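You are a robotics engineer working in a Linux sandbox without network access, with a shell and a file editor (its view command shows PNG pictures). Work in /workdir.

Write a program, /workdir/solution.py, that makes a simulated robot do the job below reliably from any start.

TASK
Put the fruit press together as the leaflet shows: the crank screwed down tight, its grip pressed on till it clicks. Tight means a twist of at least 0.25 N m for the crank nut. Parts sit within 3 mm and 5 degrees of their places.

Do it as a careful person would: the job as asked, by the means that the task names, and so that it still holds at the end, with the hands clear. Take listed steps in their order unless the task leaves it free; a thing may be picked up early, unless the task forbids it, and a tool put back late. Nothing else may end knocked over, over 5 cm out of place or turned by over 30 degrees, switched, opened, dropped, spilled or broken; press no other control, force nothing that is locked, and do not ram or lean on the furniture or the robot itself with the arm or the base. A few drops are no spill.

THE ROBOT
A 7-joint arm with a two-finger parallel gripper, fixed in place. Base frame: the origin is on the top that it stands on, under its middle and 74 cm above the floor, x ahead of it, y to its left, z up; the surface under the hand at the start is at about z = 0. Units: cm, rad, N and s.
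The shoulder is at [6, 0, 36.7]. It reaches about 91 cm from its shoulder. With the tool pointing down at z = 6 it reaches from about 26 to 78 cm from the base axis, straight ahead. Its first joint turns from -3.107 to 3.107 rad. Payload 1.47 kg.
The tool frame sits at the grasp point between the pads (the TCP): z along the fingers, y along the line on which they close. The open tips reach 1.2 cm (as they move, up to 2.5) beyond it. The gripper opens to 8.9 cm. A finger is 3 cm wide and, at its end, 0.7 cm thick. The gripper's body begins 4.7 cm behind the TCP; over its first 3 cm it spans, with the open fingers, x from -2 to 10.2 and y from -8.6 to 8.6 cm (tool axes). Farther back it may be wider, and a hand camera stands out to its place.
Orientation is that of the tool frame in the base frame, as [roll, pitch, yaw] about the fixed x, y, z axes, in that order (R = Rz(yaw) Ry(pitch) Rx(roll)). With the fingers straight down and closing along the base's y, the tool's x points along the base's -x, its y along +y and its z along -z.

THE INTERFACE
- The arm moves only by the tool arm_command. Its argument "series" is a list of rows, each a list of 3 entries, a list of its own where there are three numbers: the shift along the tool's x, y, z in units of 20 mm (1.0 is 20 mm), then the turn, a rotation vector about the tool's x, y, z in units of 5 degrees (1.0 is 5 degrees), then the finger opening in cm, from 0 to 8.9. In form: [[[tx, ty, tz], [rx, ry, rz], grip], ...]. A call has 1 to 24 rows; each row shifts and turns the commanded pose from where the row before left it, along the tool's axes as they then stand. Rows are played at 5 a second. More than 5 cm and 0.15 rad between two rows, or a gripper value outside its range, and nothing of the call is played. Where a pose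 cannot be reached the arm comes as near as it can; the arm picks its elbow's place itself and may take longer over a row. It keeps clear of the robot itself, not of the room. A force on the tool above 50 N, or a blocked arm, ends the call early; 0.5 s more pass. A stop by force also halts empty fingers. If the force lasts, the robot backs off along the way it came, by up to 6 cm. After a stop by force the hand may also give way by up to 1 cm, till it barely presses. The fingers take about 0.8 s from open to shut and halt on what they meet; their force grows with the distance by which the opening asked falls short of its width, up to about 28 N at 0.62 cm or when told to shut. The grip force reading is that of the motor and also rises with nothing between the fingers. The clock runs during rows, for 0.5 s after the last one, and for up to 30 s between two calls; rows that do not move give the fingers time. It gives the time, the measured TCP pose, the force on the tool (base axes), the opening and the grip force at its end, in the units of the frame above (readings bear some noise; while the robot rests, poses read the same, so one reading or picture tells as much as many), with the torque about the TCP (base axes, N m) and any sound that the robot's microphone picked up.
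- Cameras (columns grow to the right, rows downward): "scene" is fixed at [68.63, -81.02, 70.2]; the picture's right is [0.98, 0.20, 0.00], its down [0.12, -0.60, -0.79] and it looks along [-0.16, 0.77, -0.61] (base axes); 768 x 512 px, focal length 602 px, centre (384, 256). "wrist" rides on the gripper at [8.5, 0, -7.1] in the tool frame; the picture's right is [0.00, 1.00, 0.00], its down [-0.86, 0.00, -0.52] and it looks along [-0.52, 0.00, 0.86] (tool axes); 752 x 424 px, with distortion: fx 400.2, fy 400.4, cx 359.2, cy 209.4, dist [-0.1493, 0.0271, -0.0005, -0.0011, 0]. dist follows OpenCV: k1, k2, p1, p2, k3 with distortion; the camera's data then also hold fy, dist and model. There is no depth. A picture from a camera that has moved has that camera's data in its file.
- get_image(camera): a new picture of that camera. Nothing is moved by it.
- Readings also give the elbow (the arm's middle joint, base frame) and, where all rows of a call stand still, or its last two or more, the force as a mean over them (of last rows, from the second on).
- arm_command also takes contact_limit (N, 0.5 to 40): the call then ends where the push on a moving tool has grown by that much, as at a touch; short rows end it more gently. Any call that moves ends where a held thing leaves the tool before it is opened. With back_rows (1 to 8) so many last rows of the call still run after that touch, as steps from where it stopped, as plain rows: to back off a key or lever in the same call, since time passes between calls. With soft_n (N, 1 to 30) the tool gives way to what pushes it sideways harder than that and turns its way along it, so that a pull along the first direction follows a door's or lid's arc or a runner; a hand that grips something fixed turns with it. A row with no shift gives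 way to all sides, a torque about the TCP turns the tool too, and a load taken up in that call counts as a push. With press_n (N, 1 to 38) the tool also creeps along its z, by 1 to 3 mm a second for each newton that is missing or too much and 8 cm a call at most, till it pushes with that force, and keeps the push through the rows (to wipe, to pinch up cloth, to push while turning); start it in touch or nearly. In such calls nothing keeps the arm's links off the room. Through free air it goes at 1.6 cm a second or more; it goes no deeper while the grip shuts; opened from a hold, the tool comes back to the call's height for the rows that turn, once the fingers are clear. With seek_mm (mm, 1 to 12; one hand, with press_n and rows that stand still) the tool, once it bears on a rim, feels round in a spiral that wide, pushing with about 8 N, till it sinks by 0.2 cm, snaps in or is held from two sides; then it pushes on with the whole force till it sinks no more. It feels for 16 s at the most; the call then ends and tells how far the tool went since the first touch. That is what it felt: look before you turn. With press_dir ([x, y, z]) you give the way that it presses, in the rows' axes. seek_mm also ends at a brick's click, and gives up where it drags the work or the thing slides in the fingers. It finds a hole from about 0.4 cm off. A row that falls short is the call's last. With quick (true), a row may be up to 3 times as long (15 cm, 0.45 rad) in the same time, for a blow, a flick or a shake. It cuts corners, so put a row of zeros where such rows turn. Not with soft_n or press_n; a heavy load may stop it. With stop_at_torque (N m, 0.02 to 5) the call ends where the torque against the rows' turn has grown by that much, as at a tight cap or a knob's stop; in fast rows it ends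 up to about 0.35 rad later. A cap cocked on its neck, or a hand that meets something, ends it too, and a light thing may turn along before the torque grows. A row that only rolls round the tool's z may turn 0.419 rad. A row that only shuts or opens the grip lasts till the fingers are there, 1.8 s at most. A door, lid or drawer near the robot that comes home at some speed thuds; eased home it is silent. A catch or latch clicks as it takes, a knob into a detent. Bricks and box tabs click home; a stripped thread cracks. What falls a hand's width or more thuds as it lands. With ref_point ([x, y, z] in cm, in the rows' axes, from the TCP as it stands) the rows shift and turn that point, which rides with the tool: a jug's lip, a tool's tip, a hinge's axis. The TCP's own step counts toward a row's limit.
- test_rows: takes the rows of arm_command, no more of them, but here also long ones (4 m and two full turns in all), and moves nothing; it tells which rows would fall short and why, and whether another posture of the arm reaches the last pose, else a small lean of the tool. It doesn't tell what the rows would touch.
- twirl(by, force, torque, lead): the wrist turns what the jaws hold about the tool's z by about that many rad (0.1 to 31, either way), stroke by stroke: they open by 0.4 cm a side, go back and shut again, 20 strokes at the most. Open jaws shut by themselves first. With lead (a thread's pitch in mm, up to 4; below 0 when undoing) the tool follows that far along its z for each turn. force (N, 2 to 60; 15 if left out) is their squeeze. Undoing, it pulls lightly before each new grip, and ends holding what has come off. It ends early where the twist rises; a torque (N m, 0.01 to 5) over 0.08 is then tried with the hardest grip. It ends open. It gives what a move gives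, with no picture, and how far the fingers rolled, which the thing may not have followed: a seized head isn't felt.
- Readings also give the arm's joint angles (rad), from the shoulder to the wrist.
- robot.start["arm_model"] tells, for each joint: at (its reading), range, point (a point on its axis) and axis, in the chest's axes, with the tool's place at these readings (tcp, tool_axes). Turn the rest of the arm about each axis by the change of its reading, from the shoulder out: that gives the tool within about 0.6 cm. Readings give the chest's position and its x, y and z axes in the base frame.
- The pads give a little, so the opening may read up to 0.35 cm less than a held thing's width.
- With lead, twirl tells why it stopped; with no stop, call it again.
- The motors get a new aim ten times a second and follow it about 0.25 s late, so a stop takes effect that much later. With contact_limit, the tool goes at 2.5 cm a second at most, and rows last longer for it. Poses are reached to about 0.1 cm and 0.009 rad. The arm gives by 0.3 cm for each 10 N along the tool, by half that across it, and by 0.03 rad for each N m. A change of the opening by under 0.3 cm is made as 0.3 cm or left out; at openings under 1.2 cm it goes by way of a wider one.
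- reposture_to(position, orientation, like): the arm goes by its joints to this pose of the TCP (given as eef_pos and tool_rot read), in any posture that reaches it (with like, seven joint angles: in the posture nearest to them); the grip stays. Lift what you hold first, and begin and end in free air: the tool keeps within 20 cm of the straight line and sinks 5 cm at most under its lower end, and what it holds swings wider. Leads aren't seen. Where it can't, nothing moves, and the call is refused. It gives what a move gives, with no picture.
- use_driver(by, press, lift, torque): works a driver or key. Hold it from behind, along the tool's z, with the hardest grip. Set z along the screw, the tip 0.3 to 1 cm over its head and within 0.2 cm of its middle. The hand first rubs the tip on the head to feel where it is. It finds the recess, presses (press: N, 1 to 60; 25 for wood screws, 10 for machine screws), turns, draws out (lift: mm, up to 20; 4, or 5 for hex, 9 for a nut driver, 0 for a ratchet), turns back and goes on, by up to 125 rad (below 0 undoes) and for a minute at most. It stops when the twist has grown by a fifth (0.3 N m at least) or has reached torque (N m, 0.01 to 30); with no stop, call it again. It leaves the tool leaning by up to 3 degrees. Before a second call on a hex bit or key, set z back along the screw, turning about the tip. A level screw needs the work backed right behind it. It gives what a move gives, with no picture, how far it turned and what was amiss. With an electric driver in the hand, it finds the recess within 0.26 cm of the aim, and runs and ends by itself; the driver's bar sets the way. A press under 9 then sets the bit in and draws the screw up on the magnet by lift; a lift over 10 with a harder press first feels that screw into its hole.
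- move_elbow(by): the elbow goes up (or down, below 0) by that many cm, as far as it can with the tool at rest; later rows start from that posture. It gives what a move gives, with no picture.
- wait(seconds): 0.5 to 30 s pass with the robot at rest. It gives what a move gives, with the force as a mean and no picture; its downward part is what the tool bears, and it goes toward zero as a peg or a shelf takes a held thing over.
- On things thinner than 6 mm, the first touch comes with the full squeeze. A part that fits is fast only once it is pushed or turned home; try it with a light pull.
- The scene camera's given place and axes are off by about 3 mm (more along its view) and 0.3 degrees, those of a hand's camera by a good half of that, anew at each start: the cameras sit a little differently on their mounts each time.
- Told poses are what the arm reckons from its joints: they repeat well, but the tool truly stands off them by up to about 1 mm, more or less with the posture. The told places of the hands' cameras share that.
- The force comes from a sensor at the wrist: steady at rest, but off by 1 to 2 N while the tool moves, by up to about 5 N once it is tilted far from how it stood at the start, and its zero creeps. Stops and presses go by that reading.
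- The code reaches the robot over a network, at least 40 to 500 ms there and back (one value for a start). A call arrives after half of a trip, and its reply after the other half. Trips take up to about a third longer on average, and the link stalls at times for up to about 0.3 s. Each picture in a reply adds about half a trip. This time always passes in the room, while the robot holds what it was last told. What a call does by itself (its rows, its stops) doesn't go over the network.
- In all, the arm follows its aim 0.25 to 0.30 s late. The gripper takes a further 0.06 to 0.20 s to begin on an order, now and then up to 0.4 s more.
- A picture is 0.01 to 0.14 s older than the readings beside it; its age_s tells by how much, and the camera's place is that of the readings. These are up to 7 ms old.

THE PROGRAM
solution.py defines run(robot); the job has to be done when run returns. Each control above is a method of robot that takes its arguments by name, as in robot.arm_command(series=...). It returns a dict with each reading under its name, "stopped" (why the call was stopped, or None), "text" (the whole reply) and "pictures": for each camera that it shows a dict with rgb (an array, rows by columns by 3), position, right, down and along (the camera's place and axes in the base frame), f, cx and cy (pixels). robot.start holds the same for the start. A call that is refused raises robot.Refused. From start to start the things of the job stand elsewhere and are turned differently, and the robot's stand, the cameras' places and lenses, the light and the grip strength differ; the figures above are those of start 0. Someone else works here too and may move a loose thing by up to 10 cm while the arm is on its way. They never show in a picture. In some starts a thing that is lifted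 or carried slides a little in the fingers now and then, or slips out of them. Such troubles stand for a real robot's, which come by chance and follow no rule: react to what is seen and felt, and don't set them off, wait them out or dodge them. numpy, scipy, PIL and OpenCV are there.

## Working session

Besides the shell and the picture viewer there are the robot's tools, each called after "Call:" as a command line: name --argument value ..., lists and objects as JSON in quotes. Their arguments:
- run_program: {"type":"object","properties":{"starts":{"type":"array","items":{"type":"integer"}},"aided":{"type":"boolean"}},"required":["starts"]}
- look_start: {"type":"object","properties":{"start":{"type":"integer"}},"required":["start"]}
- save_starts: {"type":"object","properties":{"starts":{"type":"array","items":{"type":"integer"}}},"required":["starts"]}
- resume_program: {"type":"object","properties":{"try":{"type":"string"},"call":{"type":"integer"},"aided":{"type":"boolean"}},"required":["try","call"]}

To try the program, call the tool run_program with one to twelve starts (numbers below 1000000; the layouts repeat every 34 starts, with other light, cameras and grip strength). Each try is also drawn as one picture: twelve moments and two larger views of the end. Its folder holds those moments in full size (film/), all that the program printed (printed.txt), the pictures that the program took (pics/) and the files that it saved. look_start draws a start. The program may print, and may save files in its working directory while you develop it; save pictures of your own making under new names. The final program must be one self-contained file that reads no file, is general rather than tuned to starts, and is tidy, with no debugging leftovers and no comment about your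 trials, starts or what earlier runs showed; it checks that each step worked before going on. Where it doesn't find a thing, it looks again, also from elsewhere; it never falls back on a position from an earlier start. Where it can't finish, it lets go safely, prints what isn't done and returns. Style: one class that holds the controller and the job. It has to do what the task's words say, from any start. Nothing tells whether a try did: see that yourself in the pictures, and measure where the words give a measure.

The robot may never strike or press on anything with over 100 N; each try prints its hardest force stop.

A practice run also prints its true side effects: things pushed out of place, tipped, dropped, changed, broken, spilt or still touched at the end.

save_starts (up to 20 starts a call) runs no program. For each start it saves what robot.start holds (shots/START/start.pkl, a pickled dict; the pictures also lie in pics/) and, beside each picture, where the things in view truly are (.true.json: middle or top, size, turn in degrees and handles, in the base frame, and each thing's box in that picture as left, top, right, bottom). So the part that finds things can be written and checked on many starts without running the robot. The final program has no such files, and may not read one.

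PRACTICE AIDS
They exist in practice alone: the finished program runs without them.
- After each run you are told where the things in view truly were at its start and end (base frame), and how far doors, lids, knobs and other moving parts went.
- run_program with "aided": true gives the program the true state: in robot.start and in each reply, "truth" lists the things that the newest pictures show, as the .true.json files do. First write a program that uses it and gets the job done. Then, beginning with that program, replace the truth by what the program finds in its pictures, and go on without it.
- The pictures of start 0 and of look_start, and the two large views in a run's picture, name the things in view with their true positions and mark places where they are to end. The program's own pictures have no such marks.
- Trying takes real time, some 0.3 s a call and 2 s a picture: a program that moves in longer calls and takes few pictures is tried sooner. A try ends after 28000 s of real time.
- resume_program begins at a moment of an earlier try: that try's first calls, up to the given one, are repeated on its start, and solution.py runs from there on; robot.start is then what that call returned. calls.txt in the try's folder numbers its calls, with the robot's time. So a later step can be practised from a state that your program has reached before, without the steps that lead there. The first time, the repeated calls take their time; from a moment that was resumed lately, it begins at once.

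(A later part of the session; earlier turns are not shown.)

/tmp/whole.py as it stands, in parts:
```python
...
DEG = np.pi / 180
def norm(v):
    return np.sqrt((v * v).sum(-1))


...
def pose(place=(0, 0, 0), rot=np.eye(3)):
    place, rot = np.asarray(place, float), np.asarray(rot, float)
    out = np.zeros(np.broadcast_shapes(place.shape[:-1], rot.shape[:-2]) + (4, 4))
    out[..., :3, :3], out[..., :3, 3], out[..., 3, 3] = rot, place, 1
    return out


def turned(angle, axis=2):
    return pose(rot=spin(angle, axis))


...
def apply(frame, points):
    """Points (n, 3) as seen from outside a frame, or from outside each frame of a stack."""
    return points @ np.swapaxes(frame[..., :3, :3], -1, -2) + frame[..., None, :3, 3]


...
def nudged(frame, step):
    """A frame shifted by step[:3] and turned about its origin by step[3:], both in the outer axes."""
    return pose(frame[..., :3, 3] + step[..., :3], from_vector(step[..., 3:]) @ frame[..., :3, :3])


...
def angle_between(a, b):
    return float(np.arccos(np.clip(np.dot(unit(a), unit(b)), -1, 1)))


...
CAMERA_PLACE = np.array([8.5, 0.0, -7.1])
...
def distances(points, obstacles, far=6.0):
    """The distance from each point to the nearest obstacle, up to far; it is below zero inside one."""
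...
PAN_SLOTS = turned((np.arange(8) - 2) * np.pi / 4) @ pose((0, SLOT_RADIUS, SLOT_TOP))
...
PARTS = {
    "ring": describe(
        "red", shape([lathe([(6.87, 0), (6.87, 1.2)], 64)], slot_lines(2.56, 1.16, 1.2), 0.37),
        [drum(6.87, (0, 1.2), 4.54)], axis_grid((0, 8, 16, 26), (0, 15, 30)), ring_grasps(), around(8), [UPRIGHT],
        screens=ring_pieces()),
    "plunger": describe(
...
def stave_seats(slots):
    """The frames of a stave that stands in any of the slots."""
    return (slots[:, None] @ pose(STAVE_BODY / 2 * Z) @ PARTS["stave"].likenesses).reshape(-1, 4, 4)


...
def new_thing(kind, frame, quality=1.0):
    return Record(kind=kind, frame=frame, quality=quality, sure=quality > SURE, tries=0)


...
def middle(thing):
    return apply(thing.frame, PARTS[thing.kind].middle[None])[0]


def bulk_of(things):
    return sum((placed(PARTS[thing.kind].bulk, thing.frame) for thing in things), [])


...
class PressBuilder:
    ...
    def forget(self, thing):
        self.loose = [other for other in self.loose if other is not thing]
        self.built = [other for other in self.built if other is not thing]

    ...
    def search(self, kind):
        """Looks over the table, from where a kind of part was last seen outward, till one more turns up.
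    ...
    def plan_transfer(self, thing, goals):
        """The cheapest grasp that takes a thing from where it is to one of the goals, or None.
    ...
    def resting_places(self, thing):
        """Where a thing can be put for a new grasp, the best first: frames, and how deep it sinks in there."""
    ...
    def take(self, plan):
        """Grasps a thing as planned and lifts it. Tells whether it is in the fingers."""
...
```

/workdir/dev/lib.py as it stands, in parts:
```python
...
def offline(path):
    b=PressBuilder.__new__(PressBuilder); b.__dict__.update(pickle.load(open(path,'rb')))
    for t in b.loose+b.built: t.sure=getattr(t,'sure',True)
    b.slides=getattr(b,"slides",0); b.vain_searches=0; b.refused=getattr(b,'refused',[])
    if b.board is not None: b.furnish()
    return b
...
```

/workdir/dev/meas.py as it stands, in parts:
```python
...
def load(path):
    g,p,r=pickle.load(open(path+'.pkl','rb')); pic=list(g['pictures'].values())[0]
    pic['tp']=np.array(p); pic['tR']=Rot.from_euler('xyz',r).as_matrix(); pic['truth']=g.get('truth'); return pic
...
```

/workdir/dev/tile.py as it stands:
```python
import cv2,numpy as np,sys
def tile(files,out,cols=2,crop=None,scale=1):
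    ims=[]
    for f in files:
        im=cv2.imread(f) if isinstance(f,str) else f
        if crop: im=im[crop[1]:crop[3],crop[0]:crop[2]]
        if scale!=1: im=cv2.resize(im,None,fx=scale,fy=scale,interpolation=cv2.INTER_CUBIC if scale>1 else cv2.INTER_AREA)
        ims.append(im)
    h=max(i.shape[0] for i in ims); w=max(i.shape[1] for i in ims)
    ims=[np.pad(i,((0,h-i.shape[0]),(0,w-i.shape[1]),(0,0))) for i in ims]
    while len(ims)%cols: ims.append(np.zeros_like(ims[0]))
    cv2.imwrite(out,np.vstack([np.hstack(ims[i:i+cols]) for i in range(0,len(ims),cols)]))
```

View /workdir/dev/a.png

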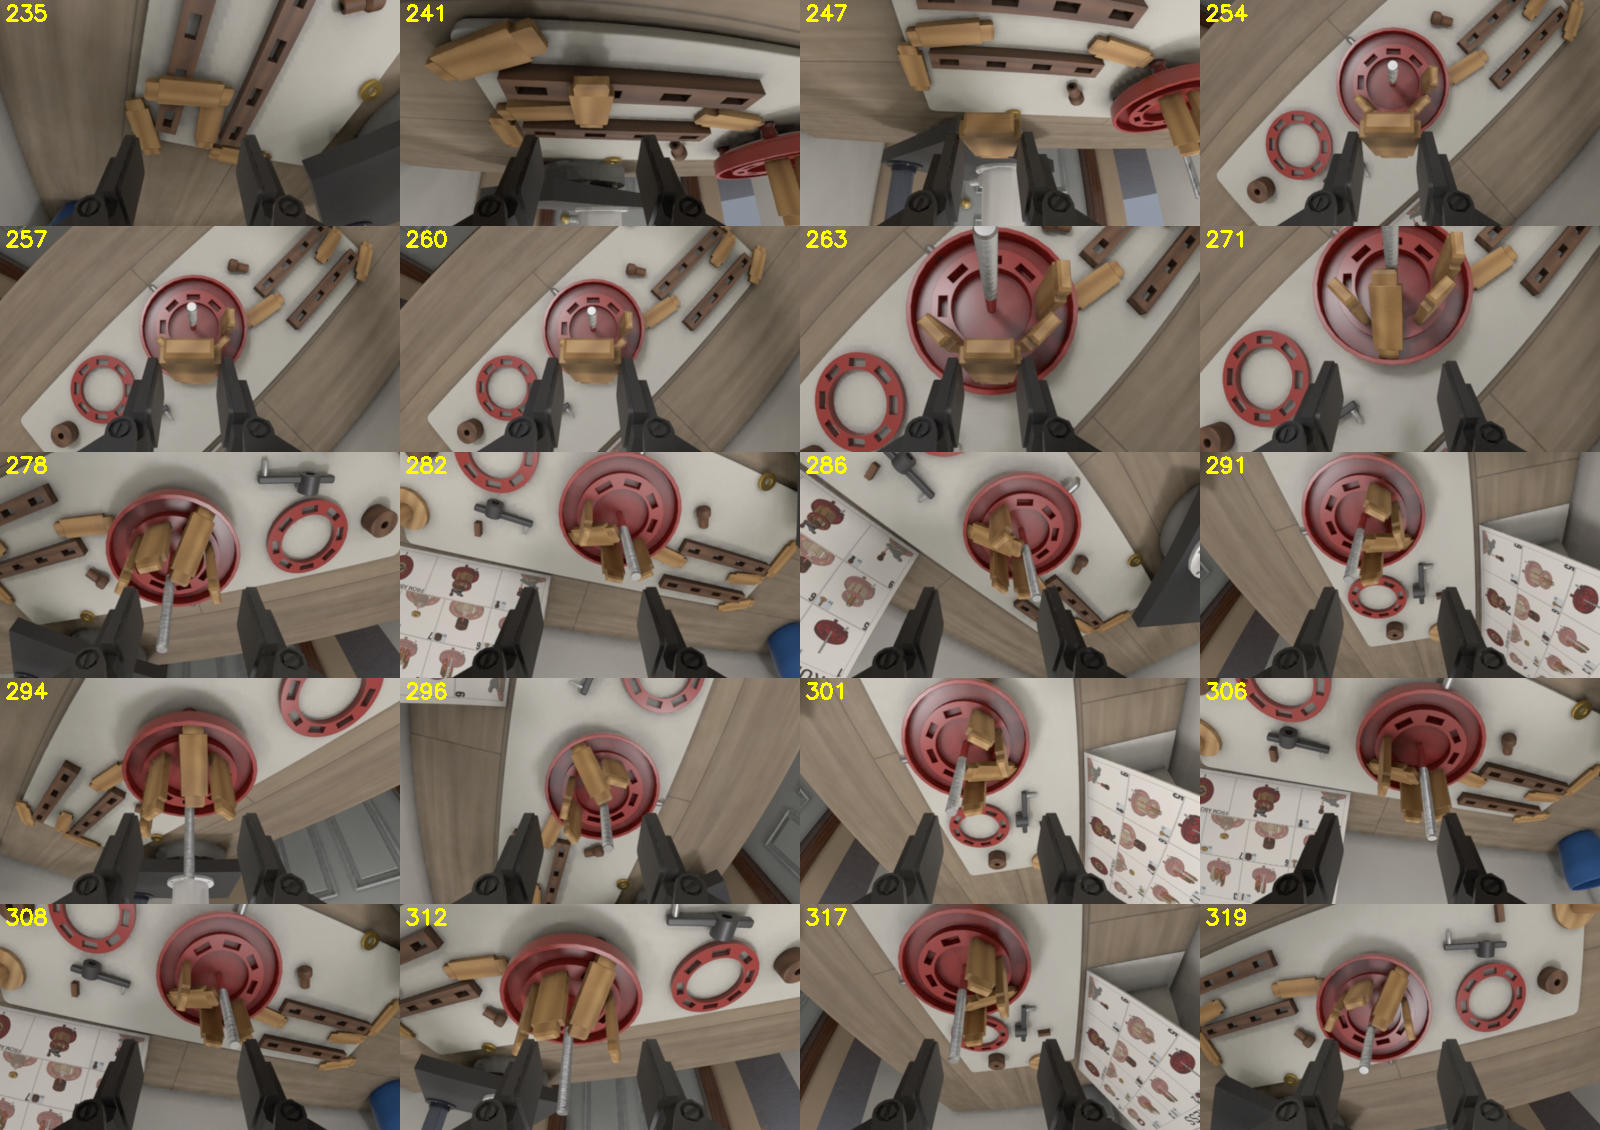

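```bash
cd /workdir && cat src/35_parts.py; cat dev/spy.py | head -80; cat dev/all.py
```

```text
# ------------------------------------------------------------------------------------------------- parts
# A stave has its origin in its middle, x along its width and z along its length. The other parts have theirs in
# the middle of the face that goes down on the press, with z up; the nut's x points to its pin.


def euler_grid(yaws, pitches, rolls):
    """Rotations about z, then the new x, then the new z, for all combinations of angles in degrees."""
    yaw, pitch, roll = (grid(yaws, pitches, rolls) * DEG).T
    return spin(yaw, 2) @ spin(pitch, 0) @ spin(roll, 2)


def axis_grid(tilts, rolls=(0,)):
    """Rotations that tilt a round part by the given angles, in all directions."""
    rings = [euler_grid(np.arange(0, 360, 360 / max(1, round(24 * np.sin(tilt * DEG)))), [tilt], rolls)
             for tilt in tilts]
    return np.concatenate(rings)


PAD_CORNER, PAD_TIP, PAD_MIDDLE = (1.5, 0), (0, 0), (0, 1.5)


def pinch(point, pad, down, along, tilt, width, cost):
    """Two grasps, half a turn apart. The fingers point down, the hand leans along by the tilt (degrees), and
    the point lies between the pads at the given place on them (sideways, back from the tip)."""
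    cosine, sine = np.cos(tilt * DEG), np.sin(tilt * DEG)
    approach, sideways = down * cosine - along * sine, down * sine + along * cosine
    place = point - pad[0] * sideways + (pad[1] - tip_reach(width)) * approach
    return [(pose(place, np.column_stack([x, np.cross(approach, x), approach])), width, cost)
            for x in (sideways, -sideways)]


def stave_grasps():
    """By the edges from over a face, by the faces from over an end, and by the faces from over an edge."""
    out = []
    for tilt, depth, at in grid((0, 15, 30, 40, 50), (1.1, 0.38, 0.12), (3.1, 1.6, 0, -1.5)):
        cost = np.interp(depth, (0.12, 0.38, 1.1), (1.5, 0.3, 0)) + 0.1 * (3 - at) + max(tilt - 30, 0) / 30
        out += pinch(depth * Y + at * Z, PAD_CORNER, Y, Z, tilt, 3.3, cost)
    for tilt in (15, 30, 40, 50):
        out += pinch(0.38 * Y + 4.05 * Z, PAD_CORNER, Y, Z, tilt, 2.4, 2.5 + max(tilt - 30, 0) / 30)
    for side, tilt, depth in grid((1, -1), (0, 12, 20, 28, 36, 45, 55), (2.7, 2.0)):
        out += pinch((5.25 - depth) * Z, PAD_TIP, -Z, side * X, tilt, 1.0, tilt / 60 + (2.7 - depth))
    for tilt, depth, at in grid((0, 30, 45), (1.4, 0.6), (3.5, 1.5)):
        out += pinch(depth * X + at * Z, PAD_CORNER, X, Z, tilt, 1.0, 2.4 - depth)
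    return out


def ring_grasps():
    """By the band. On the press the hand has to lean, so that its links pass the spindle."""
    out = []
    for angle, side, tilt, height in grid((0, np.pi / 8), (1, -1), (0, 14, 18), (0.12, 0.35)):
        along, sine = side * heading(angle + np.pi / 2), np.sin(tilt * DEG)
        out += pinch(5.58 * heading(angle) - 0.85 * sine * along + (height + 1.5 * sine) * Z, PAD_TIP, -Z, along, tilt,
                     2.58, tilt / 8 + 4 * height)
    return out


def ring_pieces():
    sector = np.vstack([radius * heading([-0.27, 0, 0.27]) + z * Z for radius in (4.8, 6.8) for z in (0.03, 1.17)])
    return [solid(corners) for corners in apply(around(12), sector)]


def round_grasps(width, upright, on_side=()):
    """Grasps across a round part: (height, place on the pad, tilt, cost) for one that stands, with tilts over
    90 degrees for one that is upside down, and (height, depth, tilt, cost) for one that lies."""
    out = []
    for height, pad, tilt, cost in upright:
        down, tilt = (-Z, tilt) if tilt < 90 else (Z, 180 - tilt)
        beyond = min(1.5, 0.2 / np.tan(max(tilt, 1) * DEG)) if pad == PAD_CORNER else 0
        out += pinch(height * Z + beyond * X, pad, down, X, tilt, width, cost)
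    for height, depth, tilt, cost in on_side:
        out += pinch(height * Z - depth * X, PAD_CORNER, -X, Z if tilt >= 0 else -Z, abs(tilt), width, cost)
    return out


def endwise_grasps(length, depth):
    """Grasps by the ends of a round part that lies; they serve to take it out of a corner."""
    out = []
    for side, tilt in grid((1, -1), (0, 15, 30, 45)):
        beyond = min(1.5, 0.1 / np.tan(max(tilt, 1) * DEG))
        point = length / 2 * Z - depth * X + beyond * side * Y
        out += pinch(point, PAD_CORNER, -X, side * Y, tilt, length, 2 + tilt / 40)
    return out


def grip_grasps():
    """By the knob, by the ends, and by the shank, which serves to lay down a grip that stands on its head.
    Those in which the hand's camera looks along the grip cost more, since it can't see it tilt there."""
    out = round_grasps(2.6, [(2.2, PAD_CORNER, t, 0.0) for t in (0, 15)],
                       [(3.25, 1.05, t, 0.3 + abs(t - 50) / 40) for t in (-20, 0, 20, 35, 50, 62)])
    out = [(frame, width, cost + 0.8 * (abs(unit(apply(frame, CAMERA_PLACE[None])[0] - 3.2 * Z)[2]) > 0.93))
           for frame, width, cost in out]
    for height, side, tilt in ((1.7, -0.7, 35), (1.5, -0.6, 45), (1.25, -0.45, 53), (1.0, -0.3, 60), (0.6, 0, 68)):
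        out += pinch(height * Z, (side, 0), Z, X, tilt, 1.78, 0.2 + abs(tilt - 45) / 30)
    return out + endwise_grasps(GRIP_HEIGHT, 0.5)


def lying(height, tilt):
    """The frame of a round part that lies on its side, with its x upward."""
    return pose(height * Z, spin(tilt * DEG, 0) @ spin(np.pi / 2, 2))


def nut_grasps():
    """By the bar from either side, and by the hub from either end."""
    out = []
    for a, b, tilt, depth in grid((1, -1), (1, -1), (0, 12, 24, 36), (0.9, 0.5)):
        slant = (depth - 1.5 * np.sin(tilt * DEG)) * np.tan(tilt * DEG)
        point = np.array([3.62 - b * slant, a * (depth - 0.9 * np.sin(tilt * DEG)), 1.905])
        out += pinch(point, PAD_TIP, a * Y, b * X, tilt, 1.05, tilt / 30 + 2 * (0.9 - depth))
    for b, tilt in grid((1, -1), (0, 20, 40)):
        out += pinch((0.2 + 1.5 * np.sin(tilt * DEG)) * Z, PAD_TIP, -Z, b * X, tilt, 3.0, tilt / 30)
        out += pinch((2.3 - 1.5 * np.sin(tilt * DEG)) * Z, PAD_TIP, Z, b * X, tilt, 3.0, tilt / 30)
    return out


def around(count):
    return turned(np.arange(count) * 2 * np.pi / count)


def either_way_up(height):
    return np.concatenate([around(24), around(24) @ pose(height * Z, spin(np.pi, 0))])


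def describe(colour, model, bulk, rests, grasps, likenesses, stances, count=1, screens=None):
    """A kind of part: its shape for pictures, its bulk for clearances, the ways it may lie, its grasps, the turns
    that leave it as it is, and the ways to set it down for a new grasp."""
    low, high = model.points.min(0), model.points.max(0)
    inside = grid(*[spaced(a, b, 0.2) for a, b in zip(low, high)])
    depth = -distances(inside, bulk)
    core = inside[depth > min(0.38, 0.7 * depth.max())]
    core = np.vstack([core[norm(core - core.mean(0)).argmin()], core[spread_out(core, 19)]])
    grasps = [(frame, width, cost) for frame, width, cost in grasps
              if clearance(np.vstack([body_balls(width), finger_balls(width + 0.8)]), frame, bulk) > 0.1]
    frames, widths, costs = map(np.array, zip(*grasps))
    return Record(colour=colour, shape=model, bulk=bulk, rests=rests, grasps=frames, widths=widths, costs=costs,
                  likenesses=likenesses, stances=stances, count=count, screens=screens or model.solids, core=core,
                  middle=(low + high) / 2, skin=model.points[spread_out(model.points, 90)], reach=norm(high - low) / 2)


TENON, STAVE_BODY = 1.5, 7.5
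PIN, PIN_TOP, GRIP_HEIGHT, PITCH = np.array([6.15, 0, 0]), 4.48, 4.2, 0.175
CRANK_BAR = ((-3.35, 7.12), (-0.63, 0.63), (1.38, 2.43))
GRIP_SEAT = pose(PIN + 2.5 * Z)
UPRIGHT = pose()
PARTS = {
    "ring": describe(
        "red", shape([lathe([(6.87, 0), (6.87, 1.2)], 64)], slot_lines(2.56, 1.16, 1.2), 0.37),
        [drum(6.87, (0, 1.2), 4.54)], axis_grid((0, 8, 16, 26), (0, 15, 30)), ring_grasps(), around(8), [UPRIGHT],
        screens=ring_pieces()),
    "plunger": describe(
        "oak", shape([lathe([(4.35, 0), (4.35, 1.2)], 48), lathe([(1.6, 1.1), (1.6, 11.2)])], circle(0.68, 11.2), 0.37),
        [drum(4.35, (0, 1.2)), drum(1.6, (0, 11.2))], axis_grid((0, 10, 20, 60, 75, 90, 105, 180)),
        round_grasps(3.2, [(h, PAD_MIDDLE, t, t / 90 + h - 9.3) for h in (9.3, 10.2) for t in (0, 20, 35, 50, 65)],
                     [(9.3, 1.4, t, 1.5) for t in (20, 45)]), around(24), [UPRIGHT]),
    "spacer": describe(
        "brown", shape([bevelled_disc(2.38, 3, 0.1)], circle(0.68, 3) + circle(0.68, 0, -Z)),
        [drum(2.4, (0, 3))], axis_grid((0, 15, 30, 90)),
        round_grasps(4.8, [(h, PAD_CORNER, t, t / 60 + h / 2) for h in (0.4, 1.3) for t in (0, 15, 30, 45, 55, 66)],
                     [(1.5, 1.7, t, 0.5) for t in (25, 45)]) + endwise_grasps(3.0, 1.5),
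        either_way_up(3), [UPRIGHT, lying(2.38, 90)]),
    "nut": describe(
        "iron", shape([lathe([(1.5, 0), (1.5, 2.52)]), bevelled_box(CRANK_BAR, 0.14),
                       lathe([(0.36, 2.3), (0.36, PIN_TOP)], 24, PIN)],
                      circle(0.62, 2.52) + circle(0.62, 0, -Z), 0.25),
        [drum(1.5, (0, 2.52)), block(*CRANK_BAR), drum(0.36, (2.4, PIN_TOP), centre=PIN[:2])],
        np.concatenate([euler_grid(range(0, 360, 10), [90], (-20, -6, 8, 172, 186, 200)),
                        euler_grid(range(0, 360, 10), (0, 45, 135, 180), (0, 180))]),
        nut_grasps(), around(1), [pose(1.48 * Z, spin(side * np.pi / 2, 0) @ spin(-side * 0.1, 2))
                                  for side in (1, -1)]),
    "washer": describe(
        "brass", shape([bevelled_disc(1.7, 0.8, 0.07)], circle(0.73, 0.8) + circle(0.73, 0, -Z), 0.2),
        [drum(1.7, (0, 0.8), 0.68)], axis_grid((0, 20, 40, 65, 90)),
        round_grasps(3.4, [(h, PAD_CORNER, t, t / 30 + 3 * h) for h in (0.12, 0.3)
                           for t in (0, 10, 20, 32, 45, 56, 66)],
                     [(0.4, 1.2, t, 0.5) for t in (25, 45)]), either_way_up(0.8), [UPRIGHT]),
    "grip": describe(
        "brown", shape([lathe([(0.89, 0), (0.89, 2.23)]),
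                        lathe([(0.89, 2.13), (1.3, 2.7), (1.28, 3.8), (1.05, 4.12), (0.75, GRIP_HEIGHT)])],
                       circle(0.4, 0, -Z), 0.2),
        [drum(0.89, (0, 2.7)), drum(1.3, (2.4, GRIP_HEIGHT))], axis_grid((0, 55, 81, 105, 180)),
        grip_grasps(), around(24), [UPRIGHT, lying(0.88, 81.5)]),
    "stave": describe(
        "oak", shape([grid((-1.65, 1.65), (-0.5, 0.5), (-3.75, 3.75)),
                      np.vstack([grid((-1.2, 1.2), (-0.5, 0.5), (-4.85, 4.85)),
                                 grid((-1, 1), (-0.3, 0.3), (-5.25, 5.25))])]),
        [block((-1.65, 1.65), (-0.5, 0.5), (-3.75, 3.75)), block((-1.2, 1.2), (-0.5, 0.5), (-5.25, 5.25))],
        np.concatenate([euler_grid(range(0, 180, 10), (66, 78, 90, 102, 114), (-25, 0, 25)),
                        euler_grid(range(0, 180, 10), [90], (-55, 55, 90)), euler_grid(range(0, 180, 15), [0], [0]),
                        euler_grid(range(0, 360, 15), (25, 48), [0])]),
        stave_grasps(), np.array([UPRIGHT] + [turned(np.pi, axis) for axis in range(3)]),
        [pose(0.5 * Z, spin(np.pi / 2, 0))], 8),
}
CRANK = joined([(PARTS[kind].shape, PARTS[kind].screens, frame)
                for kind, frame in (("nut", UPRIGHT), ("grip", GRIP_SEAT))])


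def stave_seats(slots):
    """The frames of a stave that stands in any of the slots."""
    return (slots[:, None] @ pose(STAVE_BODY / 2 * Z) @ PARTS["stave"].likenesses).reshape(-1, 4, 4)


import pickle,time,os,functools
np.set_printoptions(precision=2,suppress=True,linewidth=200)
_print=print; _log=open('log.txt','w',buffering=1)
def log(*a): _print(*a,file=_log)
class Spy:
    def __init__(s,r): s.r=r; s.start=r.start; s.Refused=r.Refused; s.n=0; s.truth=None; s.pics=0; s.clock=0; s.joints=np.array(r.start['joint angles'])
    def __getattr__(s,n):
        f=getattr(s.r,n)
        def g(**k):
            s.n+=1
            try: out=f(**k)
            except s.r.Refused as e: s.n-=1; log("   REFUSED" if n!='reposture_to' else '   refused',s.n,n,str(e)[:22],s.joints,k.get('like') and np.array(k['like'])); raise
            s.clock=out.get('clock',s.clock); s.joints=np.array(out.get('joint angles',s.joints))
            if out.get('truth'): s.truth=out['truth']
            if n=='get_image': s.pics+=1
            if out.get('stopped') or 'out of reach' in out.get('text','') or 'heard' in out.get('text','') or 'press_n' in k or 'soft_n' in k or n=='twirl' or 'sound' in out.get('text','').lower():
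                extra=[l[:110] for l in out['text'].split('\n') if not l.startswith(('clock','eef_pos','tool_rot','wrist_force','moment','gripper_width','grasp_force','joint','elbow','chest','mean force','stopped','truth','stops so far','joints allow'))]
                if not('contact_limit' in k and 'changed by as much' in str(out.get('stopped'))) or extra: log('   call',s.n,n,{a:b for a,b in k.items() if a in('contact_limit','press_n','soft_n','seek_mm','stop_at_torque','by')},'F',np.array(out['wrist_force']),'M',np.array(out['moment']),'w',out['gripper_width'],'|',str(out.get('stopped'))[:90],'|',extra[:3])
            if n=='reposture_to':
                d=np.abs(np.array(out['joint angles'])-k['like']).max()
                if d>.3 and abs(k['like'][1])>.1: log('   posture off',s.n,np.array(k['like']),np.array(out['joint angles']))
            return out
        return g
def brief(x,b):
    if isinstance(x,Record):
        if hasattr(x,'pick'): return 'plan(%s g%d w%.1f c%.1f tilt %.0f/%.0f open %.1f/%.1f)'%(x.thing.kind,x.grasp,PARTS[x.thing.kind].widths[x.grasp],x.cost,angle_between(x.pick.tool[:3,2],-Z)/DEG,angle_between(x.put.tool[:3,2],-Z)/DEG,x.pick.opening,x.put.opening)
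        if hasattr(x,'kind') and hasattr(x,'frame'): return '%s%s t%.0f q%.2f'%(x.kind,apply(inverse(b.board),middle(x)[None])[0],angle_between(x.frame[:3,2],Z)/DEG,getattr(x,'quality',0))
        if hasattr(x,'shift'): return 'touch(%s tilt %.0f shift %s)'%('PUSH' if getattr(x,'pushing',0) else '',angle_between(x.tool[:3,2],-Z)/DEG,x.shift@b.board[:3,:3])
        if hasattr(x,'back'): return 'visit(tilt %.0f open %.1f)'%(angle_between(x.tool[:3,2],-Z)/DEG,x.opening)
        return 'rec'
    if isinstance(x,np.ndarray): return str(x) if x.size<7 else 'arr'
    if isinstance(x,(list,tuple)): return '[%d]'%len(x)
    return '%.2f'%x if isinstance(x,float) else str(x)
_depth=[0]
def trace(name,after=None):
    f=getattr(PressBuilder,name)
    @functools.wraps(f)
    def g(b,*a,**k):
        t=time.process_time(); n=b.robot.n; old=b.held and b.held.in_hand; _depth[0]+=1
        try: out=f(b,*a,**k)
        finally: _depth[0]-=1
        log(' '*_depth[0]+'%s(%s) -> %s [calls %d-%d pic %d cpu %.0f]'%(name,', '.join(brief(x,b) for x in a),brief(out,b),n+1,b.robot.n,b.robot.pics,time.process_time()-t),after(b,old) if after else '')
        return out
    setattr(PressBuilder,name,g)
def held_info(b,old):
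    if b.held is None: return 'nothing held'
    d=difference(b.held.in_hand,old) if old is not None else np.zeros(6)
    return 'q%.2f w%.2f moved %s %s'%(getattr(b.held,'quality',0),b.width,d[:3],d[3:]/DEG)
def where(b,old):
    if b.held is None: return ''
    f=inverse(b.board)@b.tool@b.held.in_hand
    return 'at %s F %s'%(f[:3,3],b.force)
def stock(b,old): return '' if not hasattr(b,'_stock') else b._stock
def save_state(b,tag):
    pickle.dump({k:v for k,v in b.__dict__.items() if k!='robot'},open('state_%s_%d.pkl'%(tag,b.robot.n),'wb'))
def load_state(robot,path):
    import glob
    b=PressBuilder.__new__(PressBuilder); b.__dict__.update(pickle.load(open(glob.glob(path)[0],'rb'))); b.robot=Spy(robot)
    if not hasattr(b,'pan'):
        b.pan=b.board; b.last_seen={}; b.furnish()
        for t in b.loose+b.built: t.tries=0
    for t in b.loose+b.built: t.sure=getattr(t,'sure',True)
    b.unseen=getattr(b,'unseen',{}); b.slides=getattr(b,"slides",0); b.vain_searches=0; b.refused=getattr(b,'refused',[]); b.furnish(); b.clicked=getattr(b,'clicked',False); b.note(robot.start); b.aim=b.tool
    return b
def forces(b,old): return 'F %s M %s q7 %.2f'%(b.force,b.moment,b.joints[6])
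for _n in ('take','plan_transfer','bring_over','let_go','set_down','lay_down','inspect','search','fit_part','put_aside','sight','close_on','slide','plan_slide','push','draw','touch','press_on','find_press','review','start_thread','confirm','push_round','tighten','screw_down','put_grip','on_pin'): trace(_n)
trace('measure_held',held_info); trace('sink',where); trace('insert',where); trace('give_way',where)
_seen=PressBuilder.seen_in
def seen_in(b,thing,seat,views):
    o=_seen(b,thing,seat,views); d=difference(inverse(seat)@thing.frame,np.eye(4)); log(' '*_depth[0],'seen_in',o,len(views),d[:3],d[3:]/DEG,'q%.2f'%thing.quality); return o
PressBuilder.seen_in=seen_in
_fp=PressBuilder.fit_press
def fit_press(b,*a):
    o=_fp(b,*a); log(' '*_depth[0],'press',(inverse(b.board)@o[0])[:3,3]-(inverse(b.board)@b.pan)[:3,3],'share %.2f found %.2f'%o[1:]); return o
PressBuilder.fit_press=fit_press
_mc=PressBuilder.measure_crank
def measure_crank(b,nut,views):
    o=_mc(b,nut,views); f=inverse(b.pan)@nut.frame; log(' '*_depth[0],'crank',o,len(views),f[:3,3],'yaw %.0f'%(np.arctan2(f[1,0],f[0,0])/DEG),'call',b.robot.n); return o
PressBuilder.measure_crank=measure_crank
_travel=PressBuilder.travel
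import traceback,warnings
warnings.showwarning=lambda m,c,f,l,*a,**k: log('WARNING',m,l)
_attempt=PressBuilder.attempt
def attempt(b,step):
    b.step=getattr(b,'step',-1)+1; save_state(b,'s%d'%b.step); log('=== STEP',b.step,'call',b.robot.n,'clock',b.robot.clock)
    def logged():
        try: return step()
        except Exception: log('CRASH',traceback.format_exc()); raise
    return _attempt(b,logged)
PressBuilder.attempt=attempt
_choose=PressBuilder.choose
def choose(b,kind,*a):
    save_state(b,'c_'+kind); return _choose(b,kind,*a)
PressBuilder.choose=choose
def finish(b):
    b.build(); save_state(b,'end'); log('END',b.robot.n,b.robot.clock,[t.kind for t in b.built])
def run(robot): finish(PressBuilder(Spy(robot)))
def go_on(robot,path):
    b=load_state(robot,'/workdir/runs/'+path); k=b.step-(1 if '/state_s' in path else 0); first=b.step; b.step-=1
    steps=PressBuilder.steps; PressBuilder.steps=lambda s: steps(s)[first:]
    finish(b)
```

```bash
cd /workdir && cat > dev/t38.py <<'E'
exec(open('/workdir/dev/lib.py').read())
import re,collections
part=PARTS['stave']
endon=[]
for k,f in enumerate(part.grasps):
    cam=apply(f,CAMERA_PLACE[None])[0]; endon.append(angle_between(cam,Z)/DEG)
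endon=np.array(endon); endon=np.minimum(endon,180-endon)
stat=collections.defaultdict(lambda:[0,0,0,0]); 
for f in sorted(glob.glob('/workdir/runs/0[34]*/log.txt')):
    if os.path.basename(os.path.dirname(f))[:3]<'037': continue
    L=open(f).read().split('\n'); g=None; moves=[]; gw=0
    for l in L:
        m=re.search(r'take\(plan\(stave g(\d+)',l)
        if m: g=int(m.group(1)); moves=[]; gw=0
        elif 'take(plan(' in l: g=None
        m=re.search(r'measure_held\(rec\).*moved \[(.*?)\] \[(.*?)\]',l)
        if m and g is not None: moves.append(float(m.group(2).split()[1]))
        if 'give_way' in l: gw+=1
        if re.search(r'confirm\(stave',l) and g is not None:
            ok='-> True' in l; key=(int(endon[g]//10*10),part.widths[g]); stat[key][0]+=1; stat[key][1]+=not ok; stat[key][2]+=gw>0; stat[key][3]+=max(np.abs(moves+[0]))>3
            if not ok: print(f.split('/')[-2],g,round(endon[g]),part.widths[g],moves,gw)
            g=None
for k in sorted(stat): print(k,'n,failed,gave way,moved',stat[k])
print(len(part.grasps))
E
python3 dev/t38.py
```

```text
(0, np.float64(3.3)) n,failed,gave way,moved [17, 0, 0, np.int64(2)]
(10, np.float64(1.0)) n,failed,gave way,moved [47, 0, 2, np.int64(1)]
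(10, np.float64(3.3)) n,failed,gave way,moved [39, 0, 1, np.int64(3)]
(20, np.float64(3.3)) n,failed,gave way,moved [4, 0, 2, np.int64(0)]
(30, np.float64(3.3)) n,failed,gave way,moved [5, 0, 0, np.int64(0)]
(50, np.float64(1.0)) n,failed,gave way,moved [35, 0, 2, np.int64(0)]
(50, np.float64(3.3)) n,failed,gave way,moved [1, 0, 0, np.int64(1)]
(60, np.float64(1.0)) n,failed,gave way,moved [1, 0, 0, np.int64(0)]
(60, np.float64(3.3)) n,failed,gave way,moved [1, 0, 0, np.int64(0)]
(70, np.float64(1.0)) n,failed,gave way,moved [1, 0, 0, np.int64(0)]
(70, np.float64(3.3)) n,failed,gave way,moved [39, 0, 0, np.int64(0)]
(80, np.float64(3.3)) n,failed,gave way,moved [96, 0, 2, np.int64(5)]
200
```

```bash
cd /workdir && cat dev/t27.py; echo ------; head -50 dev/t16.py; ls runs/040_start109/ | head -40; python3 -c "import mujoco" ; python3 -c "import pybullet"; sed -n '/^def top_points/,/^def /p;/^def points_behind/,/^$/p' solution.py
```

```text
exec(open('/workdir/dev/lib.py').read())
kind=sys.argv[1]; N=int(sys.argv[2]); lo,hi=float(sys.argv[3]),float(sys.argv[4]); rng=np.random.default_rng(2); part=PARTS[kind]
step={'stave':3,'ring':4,'plunger':5,'spacer':6,'washer':7,'nut':8,'grip':9}[kind]
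B=[offline(glob.glob(f'/workdir/runs/{s}/state_s{step}_*.pkl')[0]) for s in ('039_start31','039_start28','039_start29','039_start32','037_start10','037_start12')]
def stance():
    return part.stances[rng.integers(len(part.stances))] if kind in('nut','spacer') else part.stances[-1]
def settle(b,f):
    pts=apply(f,part.skin); return shifted(f,(BOARD_TOP*(b.beyond_board(pts).min()<0)+.02-pts[:,2].min())*Z)
res=[]; t0=time.time()
while len(res)<N:
    b=B[rng.integers(6)]; b.loose=[]; b.furnish(); b.slides=0
    x,y=rng.uniform(-52,52),rng.uniform(-22,26)
    edge=max(abs(x)-42,abs(y-2.5)-16)
    f=settle(b,b.board@pose((x,y,0))@turned(rng.uniform(0,7))@stance())
    pts=apply(f,np.vstack([part.skin,part.core]))
    if not lo<radius_of(f[:3,3])<hi or distances(pts,b.room+bulk_of(b.built)).min()<-.05: continue
    t=new_thing(kind,f); b.loose=[t]
    seats={'grip':lambda:b.part('nut').frame@GRIP_SEAT@around(24),'stave':lambda:b.pan@stave_seats(PAN_SLOTS[5:6]),'ring':lambda:b.pan@pose(RING_SEAT*Z)@around(8),
      'nut':lambda:b.pan@pose(SPINDLE_TOP*Z)@around(24)}.get(kind,lambda:b.pan@pose({'plunger':PAN_FLOOR,'spacer':SPACER_SEAT,'washer':WASHER_SEAT}[kind]*Z)@around(24))()
    story=['(%.0f %.0f) r%.0f'%(x,y,radius_of(middle(t)))]
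    for k in range(4):
        r='direct' if b.plan_transfer(t,seats) else 'away' if any(b.plan_transfer(t,p) for p,_ in b.resting_places(t)) else None
        if r: break
        p=b.plan_slide(t); t.tries+=1
        if not p: r='NONE'; break
        b.slides+=1; t.frame=settle(b,shifted(t.frame,p.shift-p.pushing*unit(p.shift))); story.append('%s%s r%.0f'%('push' if p.pushing else 'draw',(p.shift@b.board[:3,:3])[:2].round(),radius_of(middle(t))))
    res.append(r or 'LOOP')
    if len(story)>1 or r=='NONE': print(res[-1],*story,flush=True)
print(kind,{k:res.count(k) for k in set(res)},round(time.time()-t0))
------
exec(open('/workdir/dev/lib.py').read())
kind=sys.argv[1]; N=int(sys.argv[2]); rng=np.random.default_rng(1); part=PARTS[kind]
step={'stave':3,'ring':4,'plunger':5,'spacer':6,'washer':7,'nut':8,'grip':9}[kind]
B=[offline(glob.glob(f'/workdir/runs/029_start{s}/state_s{step}_*.pkl')[0]) for s in (0,1,2,3,5,6)]
def stance(v):
    if v=='lying': return {'grip':part.stances[-1],'spacer':pose(2.38*Z,spin(np.pi/2,0)),'plunger':pose(4.51*Z,spin(105.3*DEG,0))}[kind]
    if v=='over': return pose({'ring':1.2,'plunger':11.2,'grip':4.2}[kind]*Z,spin(np.pi,0))
    return part.stances[rng.integers(len(part.stances))] if kind=='nut' else part.stances[0]
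v=sys.argv[3] if len(sys.argv)>3 else ''
res=[]; t0=time.time()
while len(res)<N:
    b=B[len(res)%6]; b.loose=[]; b.furnish()
    x,y=rng.uniform(-48,48),rng.uniform(-22,23)
    edge=max(abs(x)-42,abs(y-2.5)-16)
    f=b.board@pose((x,y,(BOARD_TOP if edge<0 else 0)+.02))@turned(rng.uniform(0,7))@stance(v)
    pts=apply(f,np.vstack([part.skin,part.core]))
    if abs(edge)<1.5 or distances(pts,b.room+bulk_of(b.built)).min()<-.05: continue
    t=new_thing(kind,f); b.loose=[t]
    seats={'grip':lambda:b.part('nut').frame@GRIP_SEAT@around(24),'stave':lambda:b.pan@stave_seats(PAN_SLOTS[5:6]),'ring':lambda:b.pan@pose(RING_SEAT*Z)@around(8),
      'nut':lambda:b.pan@pose(SPINDLE_TOP*Z)@around(24)}.get(kind,lambda:b.pan@pose({'plunger':PAN_FLOOR,'spacer':SPACER_SEAT,'washer':WASHER_SEAT}[kind]*Z)@around(24))()
    r='direct' if b.plan_transfer(t,seats) else 'away' if any(b.plan_transfer(t,p) for p,_ in b.resting_places(t)) else 'slide' if b.plan_slide(t) else 'NONE'
    res.append(r)
    if r in('slide','NONE'): print(r,len(res)%6,np.round([x,y]),'base',middle(t)[:2].round(),'r %.0f'%norm((middle(t)-SHOULDER)[:2]),'gap %.1f'%distances(pts+.3*Z,b.room[1:]).min(),flush=True)
print(kind,v,{k:res.count(k) for k in set(res)},round(time.time()-t0))
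calls.txt
film
film.png
log.txt
pics
printed.txt
solution.py
state_c_grip_830.pkl
state_c_grip_870.pkl
state_c_grip_906.pkl
state_c_grip_967.pkl
state_c_grip_996.pkl
state_c_nut_642.pkl
state_c_plunger_529.pkl
state_c_ring_462.pkl
state_c_ring_69.pkl
state_c_spacer_573.pkl
state_c_stave_108.pkl
state_c_stave_141.pkl
state_c_stave_175.pkl
state_c_stave_229.pkl
state_c_stave_260.pkl
state_c_stave_294.pkl
state_c_stave_327.pkl
state_c_stave_346.pkl
state_c_stave_390.pkl
state_c_stave_404.pkl
state_c_stave_79.pkl
state_c_washer_603.pkl
state_end_1056.pkl
state_s0_0.pkl
state_s10_1004.pkl
state_s11_1046.pkl
state_s12_1055.pkl
state_s1_35.pkl
state_s2_69.pkl
state_s3_229.pkl
state_s4_462.pkl
state_s5_529.pkl
state_s6_573.pkl
def top_points(thing):
    """Points on top of a thing, first those by which it can best be slid along: low and near its middle."""
    part = PARTS[thing.kind]
    core = apply(thing.frame, part.core)
    columns = np.vstack([core, (core + core[0]) / 2])[:, None] + np.arange(12, -0.1, -0.05)[:, None] * Z
    inside = distances(columns, bulk_of([thing])) < 0
    tops = columns[np.arange(len(columns)), inside.argmax(1)][inside.any(1)]
    return tops[np.argsort(norm((tops - middle(thing))[:, :2]) + 0.5 * tops[:, 2])]


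def points_behind(thing, way):
def points_behind(thing, way):
    """Points from which a fingertip would push a thing along a way, the lowest first."""
    part = PARTS[thing.kind]
    centre, skin = apply(thing.frame, part.core).mean(0), apply(thing.frame, part.shape.points)
    skin = skin[np.abs((skin - centre) @ np.cross(Z, way)) < 1.5]
    back, low = ((skin - centre) @ way).min(), skin[:, 2].min() + 0.28
    heights = spaced(low, np.clip(skin[:, 2].max() - 0.4, low, low + 2.4), 0.4)
    return np.array([np.append((centre + (back - gap) * way)[:2], height) for height in heights for gap in (1.0, 1.7)])
Traceback (most recent call last):
  File "<string>", line 1, in <module>
    import pybullet
ModuleNotFoundError: No module named 'pybullet'
```

```bash
cd /workdir && cat > dev/drop.py <<'E'
# resting poses of a part dropped in the pan, from my own model of the press (units cm)
exec(open('/workdir/dev/lib.py').read())
import mujoco
def box(f,size): 
    q=Rotation.from_matrix(f[:3,:3]).as_quat()[[3,0,1,2]]
    return '<geom type="box" size="%s" pos="%s" quat="%s"/>'%tuple(' '.join('%.5f'%v for v in a) for a in (np.array(size)/100,f[:3,3]/100,q))
def cyl(r,z0,z1): return '<geom type="cylinder" size="%f %f" pos="0 0 %f"/>'%(r/100,(z1-z0)/200,(z0+z1)/200)
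def model(slots,kind):
    g=['<geom type="plane" size="1 1 .1" pos="0 0 .014"/>',cyl(9.6,3.7,4.8),cyl(.6,4.8,20.8)]
    for k in range(32):
        T=turned(k*np.pi/16); g+=[box(T@pose((9.45,0,5.6)),(.3,.95,.98)),box(T@pose((4.72,0,5.6)),(.18,.47,.82)),box(T@pose((6.5,0,5.6)),(.35,.66,.82))]
    for k in range(8): g.append(box(turned((k+.5)*np.pi/4)@pose((5.6,0,5.6)),(.7,.9,.82)))
    for s in slots:
        f=PAN_SLOTS[s]@pose(3.75*Z); g+=[box(f,(1.65,.5,3.75)),box(f,(1.2,.5,5.2))]
    body={'stave':box(np.eye(4),(1.65,.5,3.75))+box(np.eye(4),(1.2,.5,4.85))+box(np.eye(4),(1,.3,5.25))}[kind]
    return mujoco.MjModel.from_xml_string('<mujoco><option timestep=".001"/><default><geom friction=".6" density="700" solref=".004 1"/></default><worldbody>%s<body><freejoint/>%s</body></worldbody></mujoco>'%(''.join(g),body))
rng=np.random.default_rng(0); out=[]
while len(out)<160:
    n=rng.integers(0,8); order=np.concatenate([rng.permutation(4),4+rng.permutation(4)]); slots=order[:n]; goal=order[n]
    m=model(slots,'stave'); d=mujoco.MjData(m)
    mode=rng.integers(3)
    if mode==0: f=PAN_SLOTS[goal]@pose((rng.normal(0,.3),rng.choice([-2.1,2.2]),-1.5))@turned(rng.normal(0,.25),0)@pose(5.35*Z)
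    elif mode==1: f=nudged(PAN_SLOTS[goal]@pose((0,0,rng.uniform(6,14))),rng.normal(0,1,6)*[.4,.4,0,.15,.15,.15])
    else: f=nudged(pose((*rng.uniform(-7,7,2),rng.uniform(22,28))),rng.normal(0,1,6)*[0,0,0,.6,.6,2])
    d.qpos[:3]=f[:3,3]/100; d.qpos[3:]=Rotation.from_matrix(f[:3,:3]).as_quat()[[3,0,1,2]]
    mujoco.mj_forward(m,d)
    if d.ncon and min(c.dist for c in d.contact)<-.001: continue
    mujoco.mj_step(m,d,2500)
    e=pose(d.qpos[:3]*100,Rotation.from_quat(d.qpos[[4,5,6,3]]).as_matrix())
    if norm(e[:2,3])>10 or e[2,3]<4.5 or abs(e[2,2])>.998: continue
    out.append((slots,goal,e))
pickle.dump(out,open('/workdir/dev/data/drops.pkl','wb'))
print(np.histogram([angle_between(e[:3,2]*np.sign(e[2,2]),Z)/DEG for _,_,e in out],np.arange(0,91,10))[0],np.bincount([len(s) for s,_,_ in out]))
E
time python3 dev/drop.py
cat > dev/t39.py <<'E'
exec(open('/workdir/dev/lib.py').read())
from multiprocessing import Pool
import collections
D=pickle.load(open('/workdir/dev/data/drops.pkl','rb'))
S=[glob.glob(f'/workdir/runs/{s}/state_s3_*.pkl')[0] for s in ('039_start31','039_start28','039_start29','039_start32','037_start10','037_start12','040_start109')]
def setup(k):
    slots,goal,e=D[k]; b=offline(S[k%7]); b.built=[new_thing('stave',b.pan@PAN_SLOTS[s]@pose(3.75*Z)) for s in slots]
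    t=new_thing('stave',b.pan@e); b.loose=[t]; return b,t,b.pan@stave_seats(PAN_SLOTS[goal][None])
def way(b,t,seats):
    p=b.plan_transfer(t,seats)
    if p: return 'direct',p.grasp
    for pl,_ in b.resting_places(t):
        p=b.plan_transfer(t,pl)
        if p: return 'away',p.grasp
    return None,None
def one(k):
    b,t,seats=setup(k); r,g=way(b,t,seats); n=0
    while r is None and b.built:
        near=min(b.built,key=lambda o:distances(apply(t.frame,PARTS['stave'].skin),bulk_of([o]),20).min()+.3*norm(middle(o)-middle(t)))
        b.forget(near); n+=1; r,g=way(b,t,seats)
    e=D[k][2]
    return k,len(D[k][0]),r,n,g,'r %.1f z %.1f tilt %.0f face %.2f'%(norm(e[:2,3]),e[2,3],angle_between(e[:3,2]*np.sign(e[2,2]),Z)/DEG,abs(e[2,0]))
if __name__=='__main__':
  with Pool(2) as p:
    R=list(p.imap(one,range(int(sys.argv[1]))))
  for r in R:
    if r[2] is None: print(*r)
  print(sorted(collections.Counter((str(r[2]),r[3]) for r in R).items()))
  pickle.dump(R,open('/tmp/R.pkl','wb'))
E
time OMP_NUM_THREADS=1 timeout 550 python3 dev/t39.py 100
```

```text
[ 1 18  2 13 23  1  8 16 78] [24 25 22 19 13 14 19 24]
[(('away', 0), 8), (('away', 1), 3), (('away', 2), 2), (('away', 3), 1), (('direct', 0), 69), (('direct', 1), 8), (('direct', 2), 6), (('direct', 3), 3)]
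real	0m13.439s
user	0m13.613s
sys	0m0.118s

real	0m35.719s
user	1m5.858s
sys	0m1.642s
```

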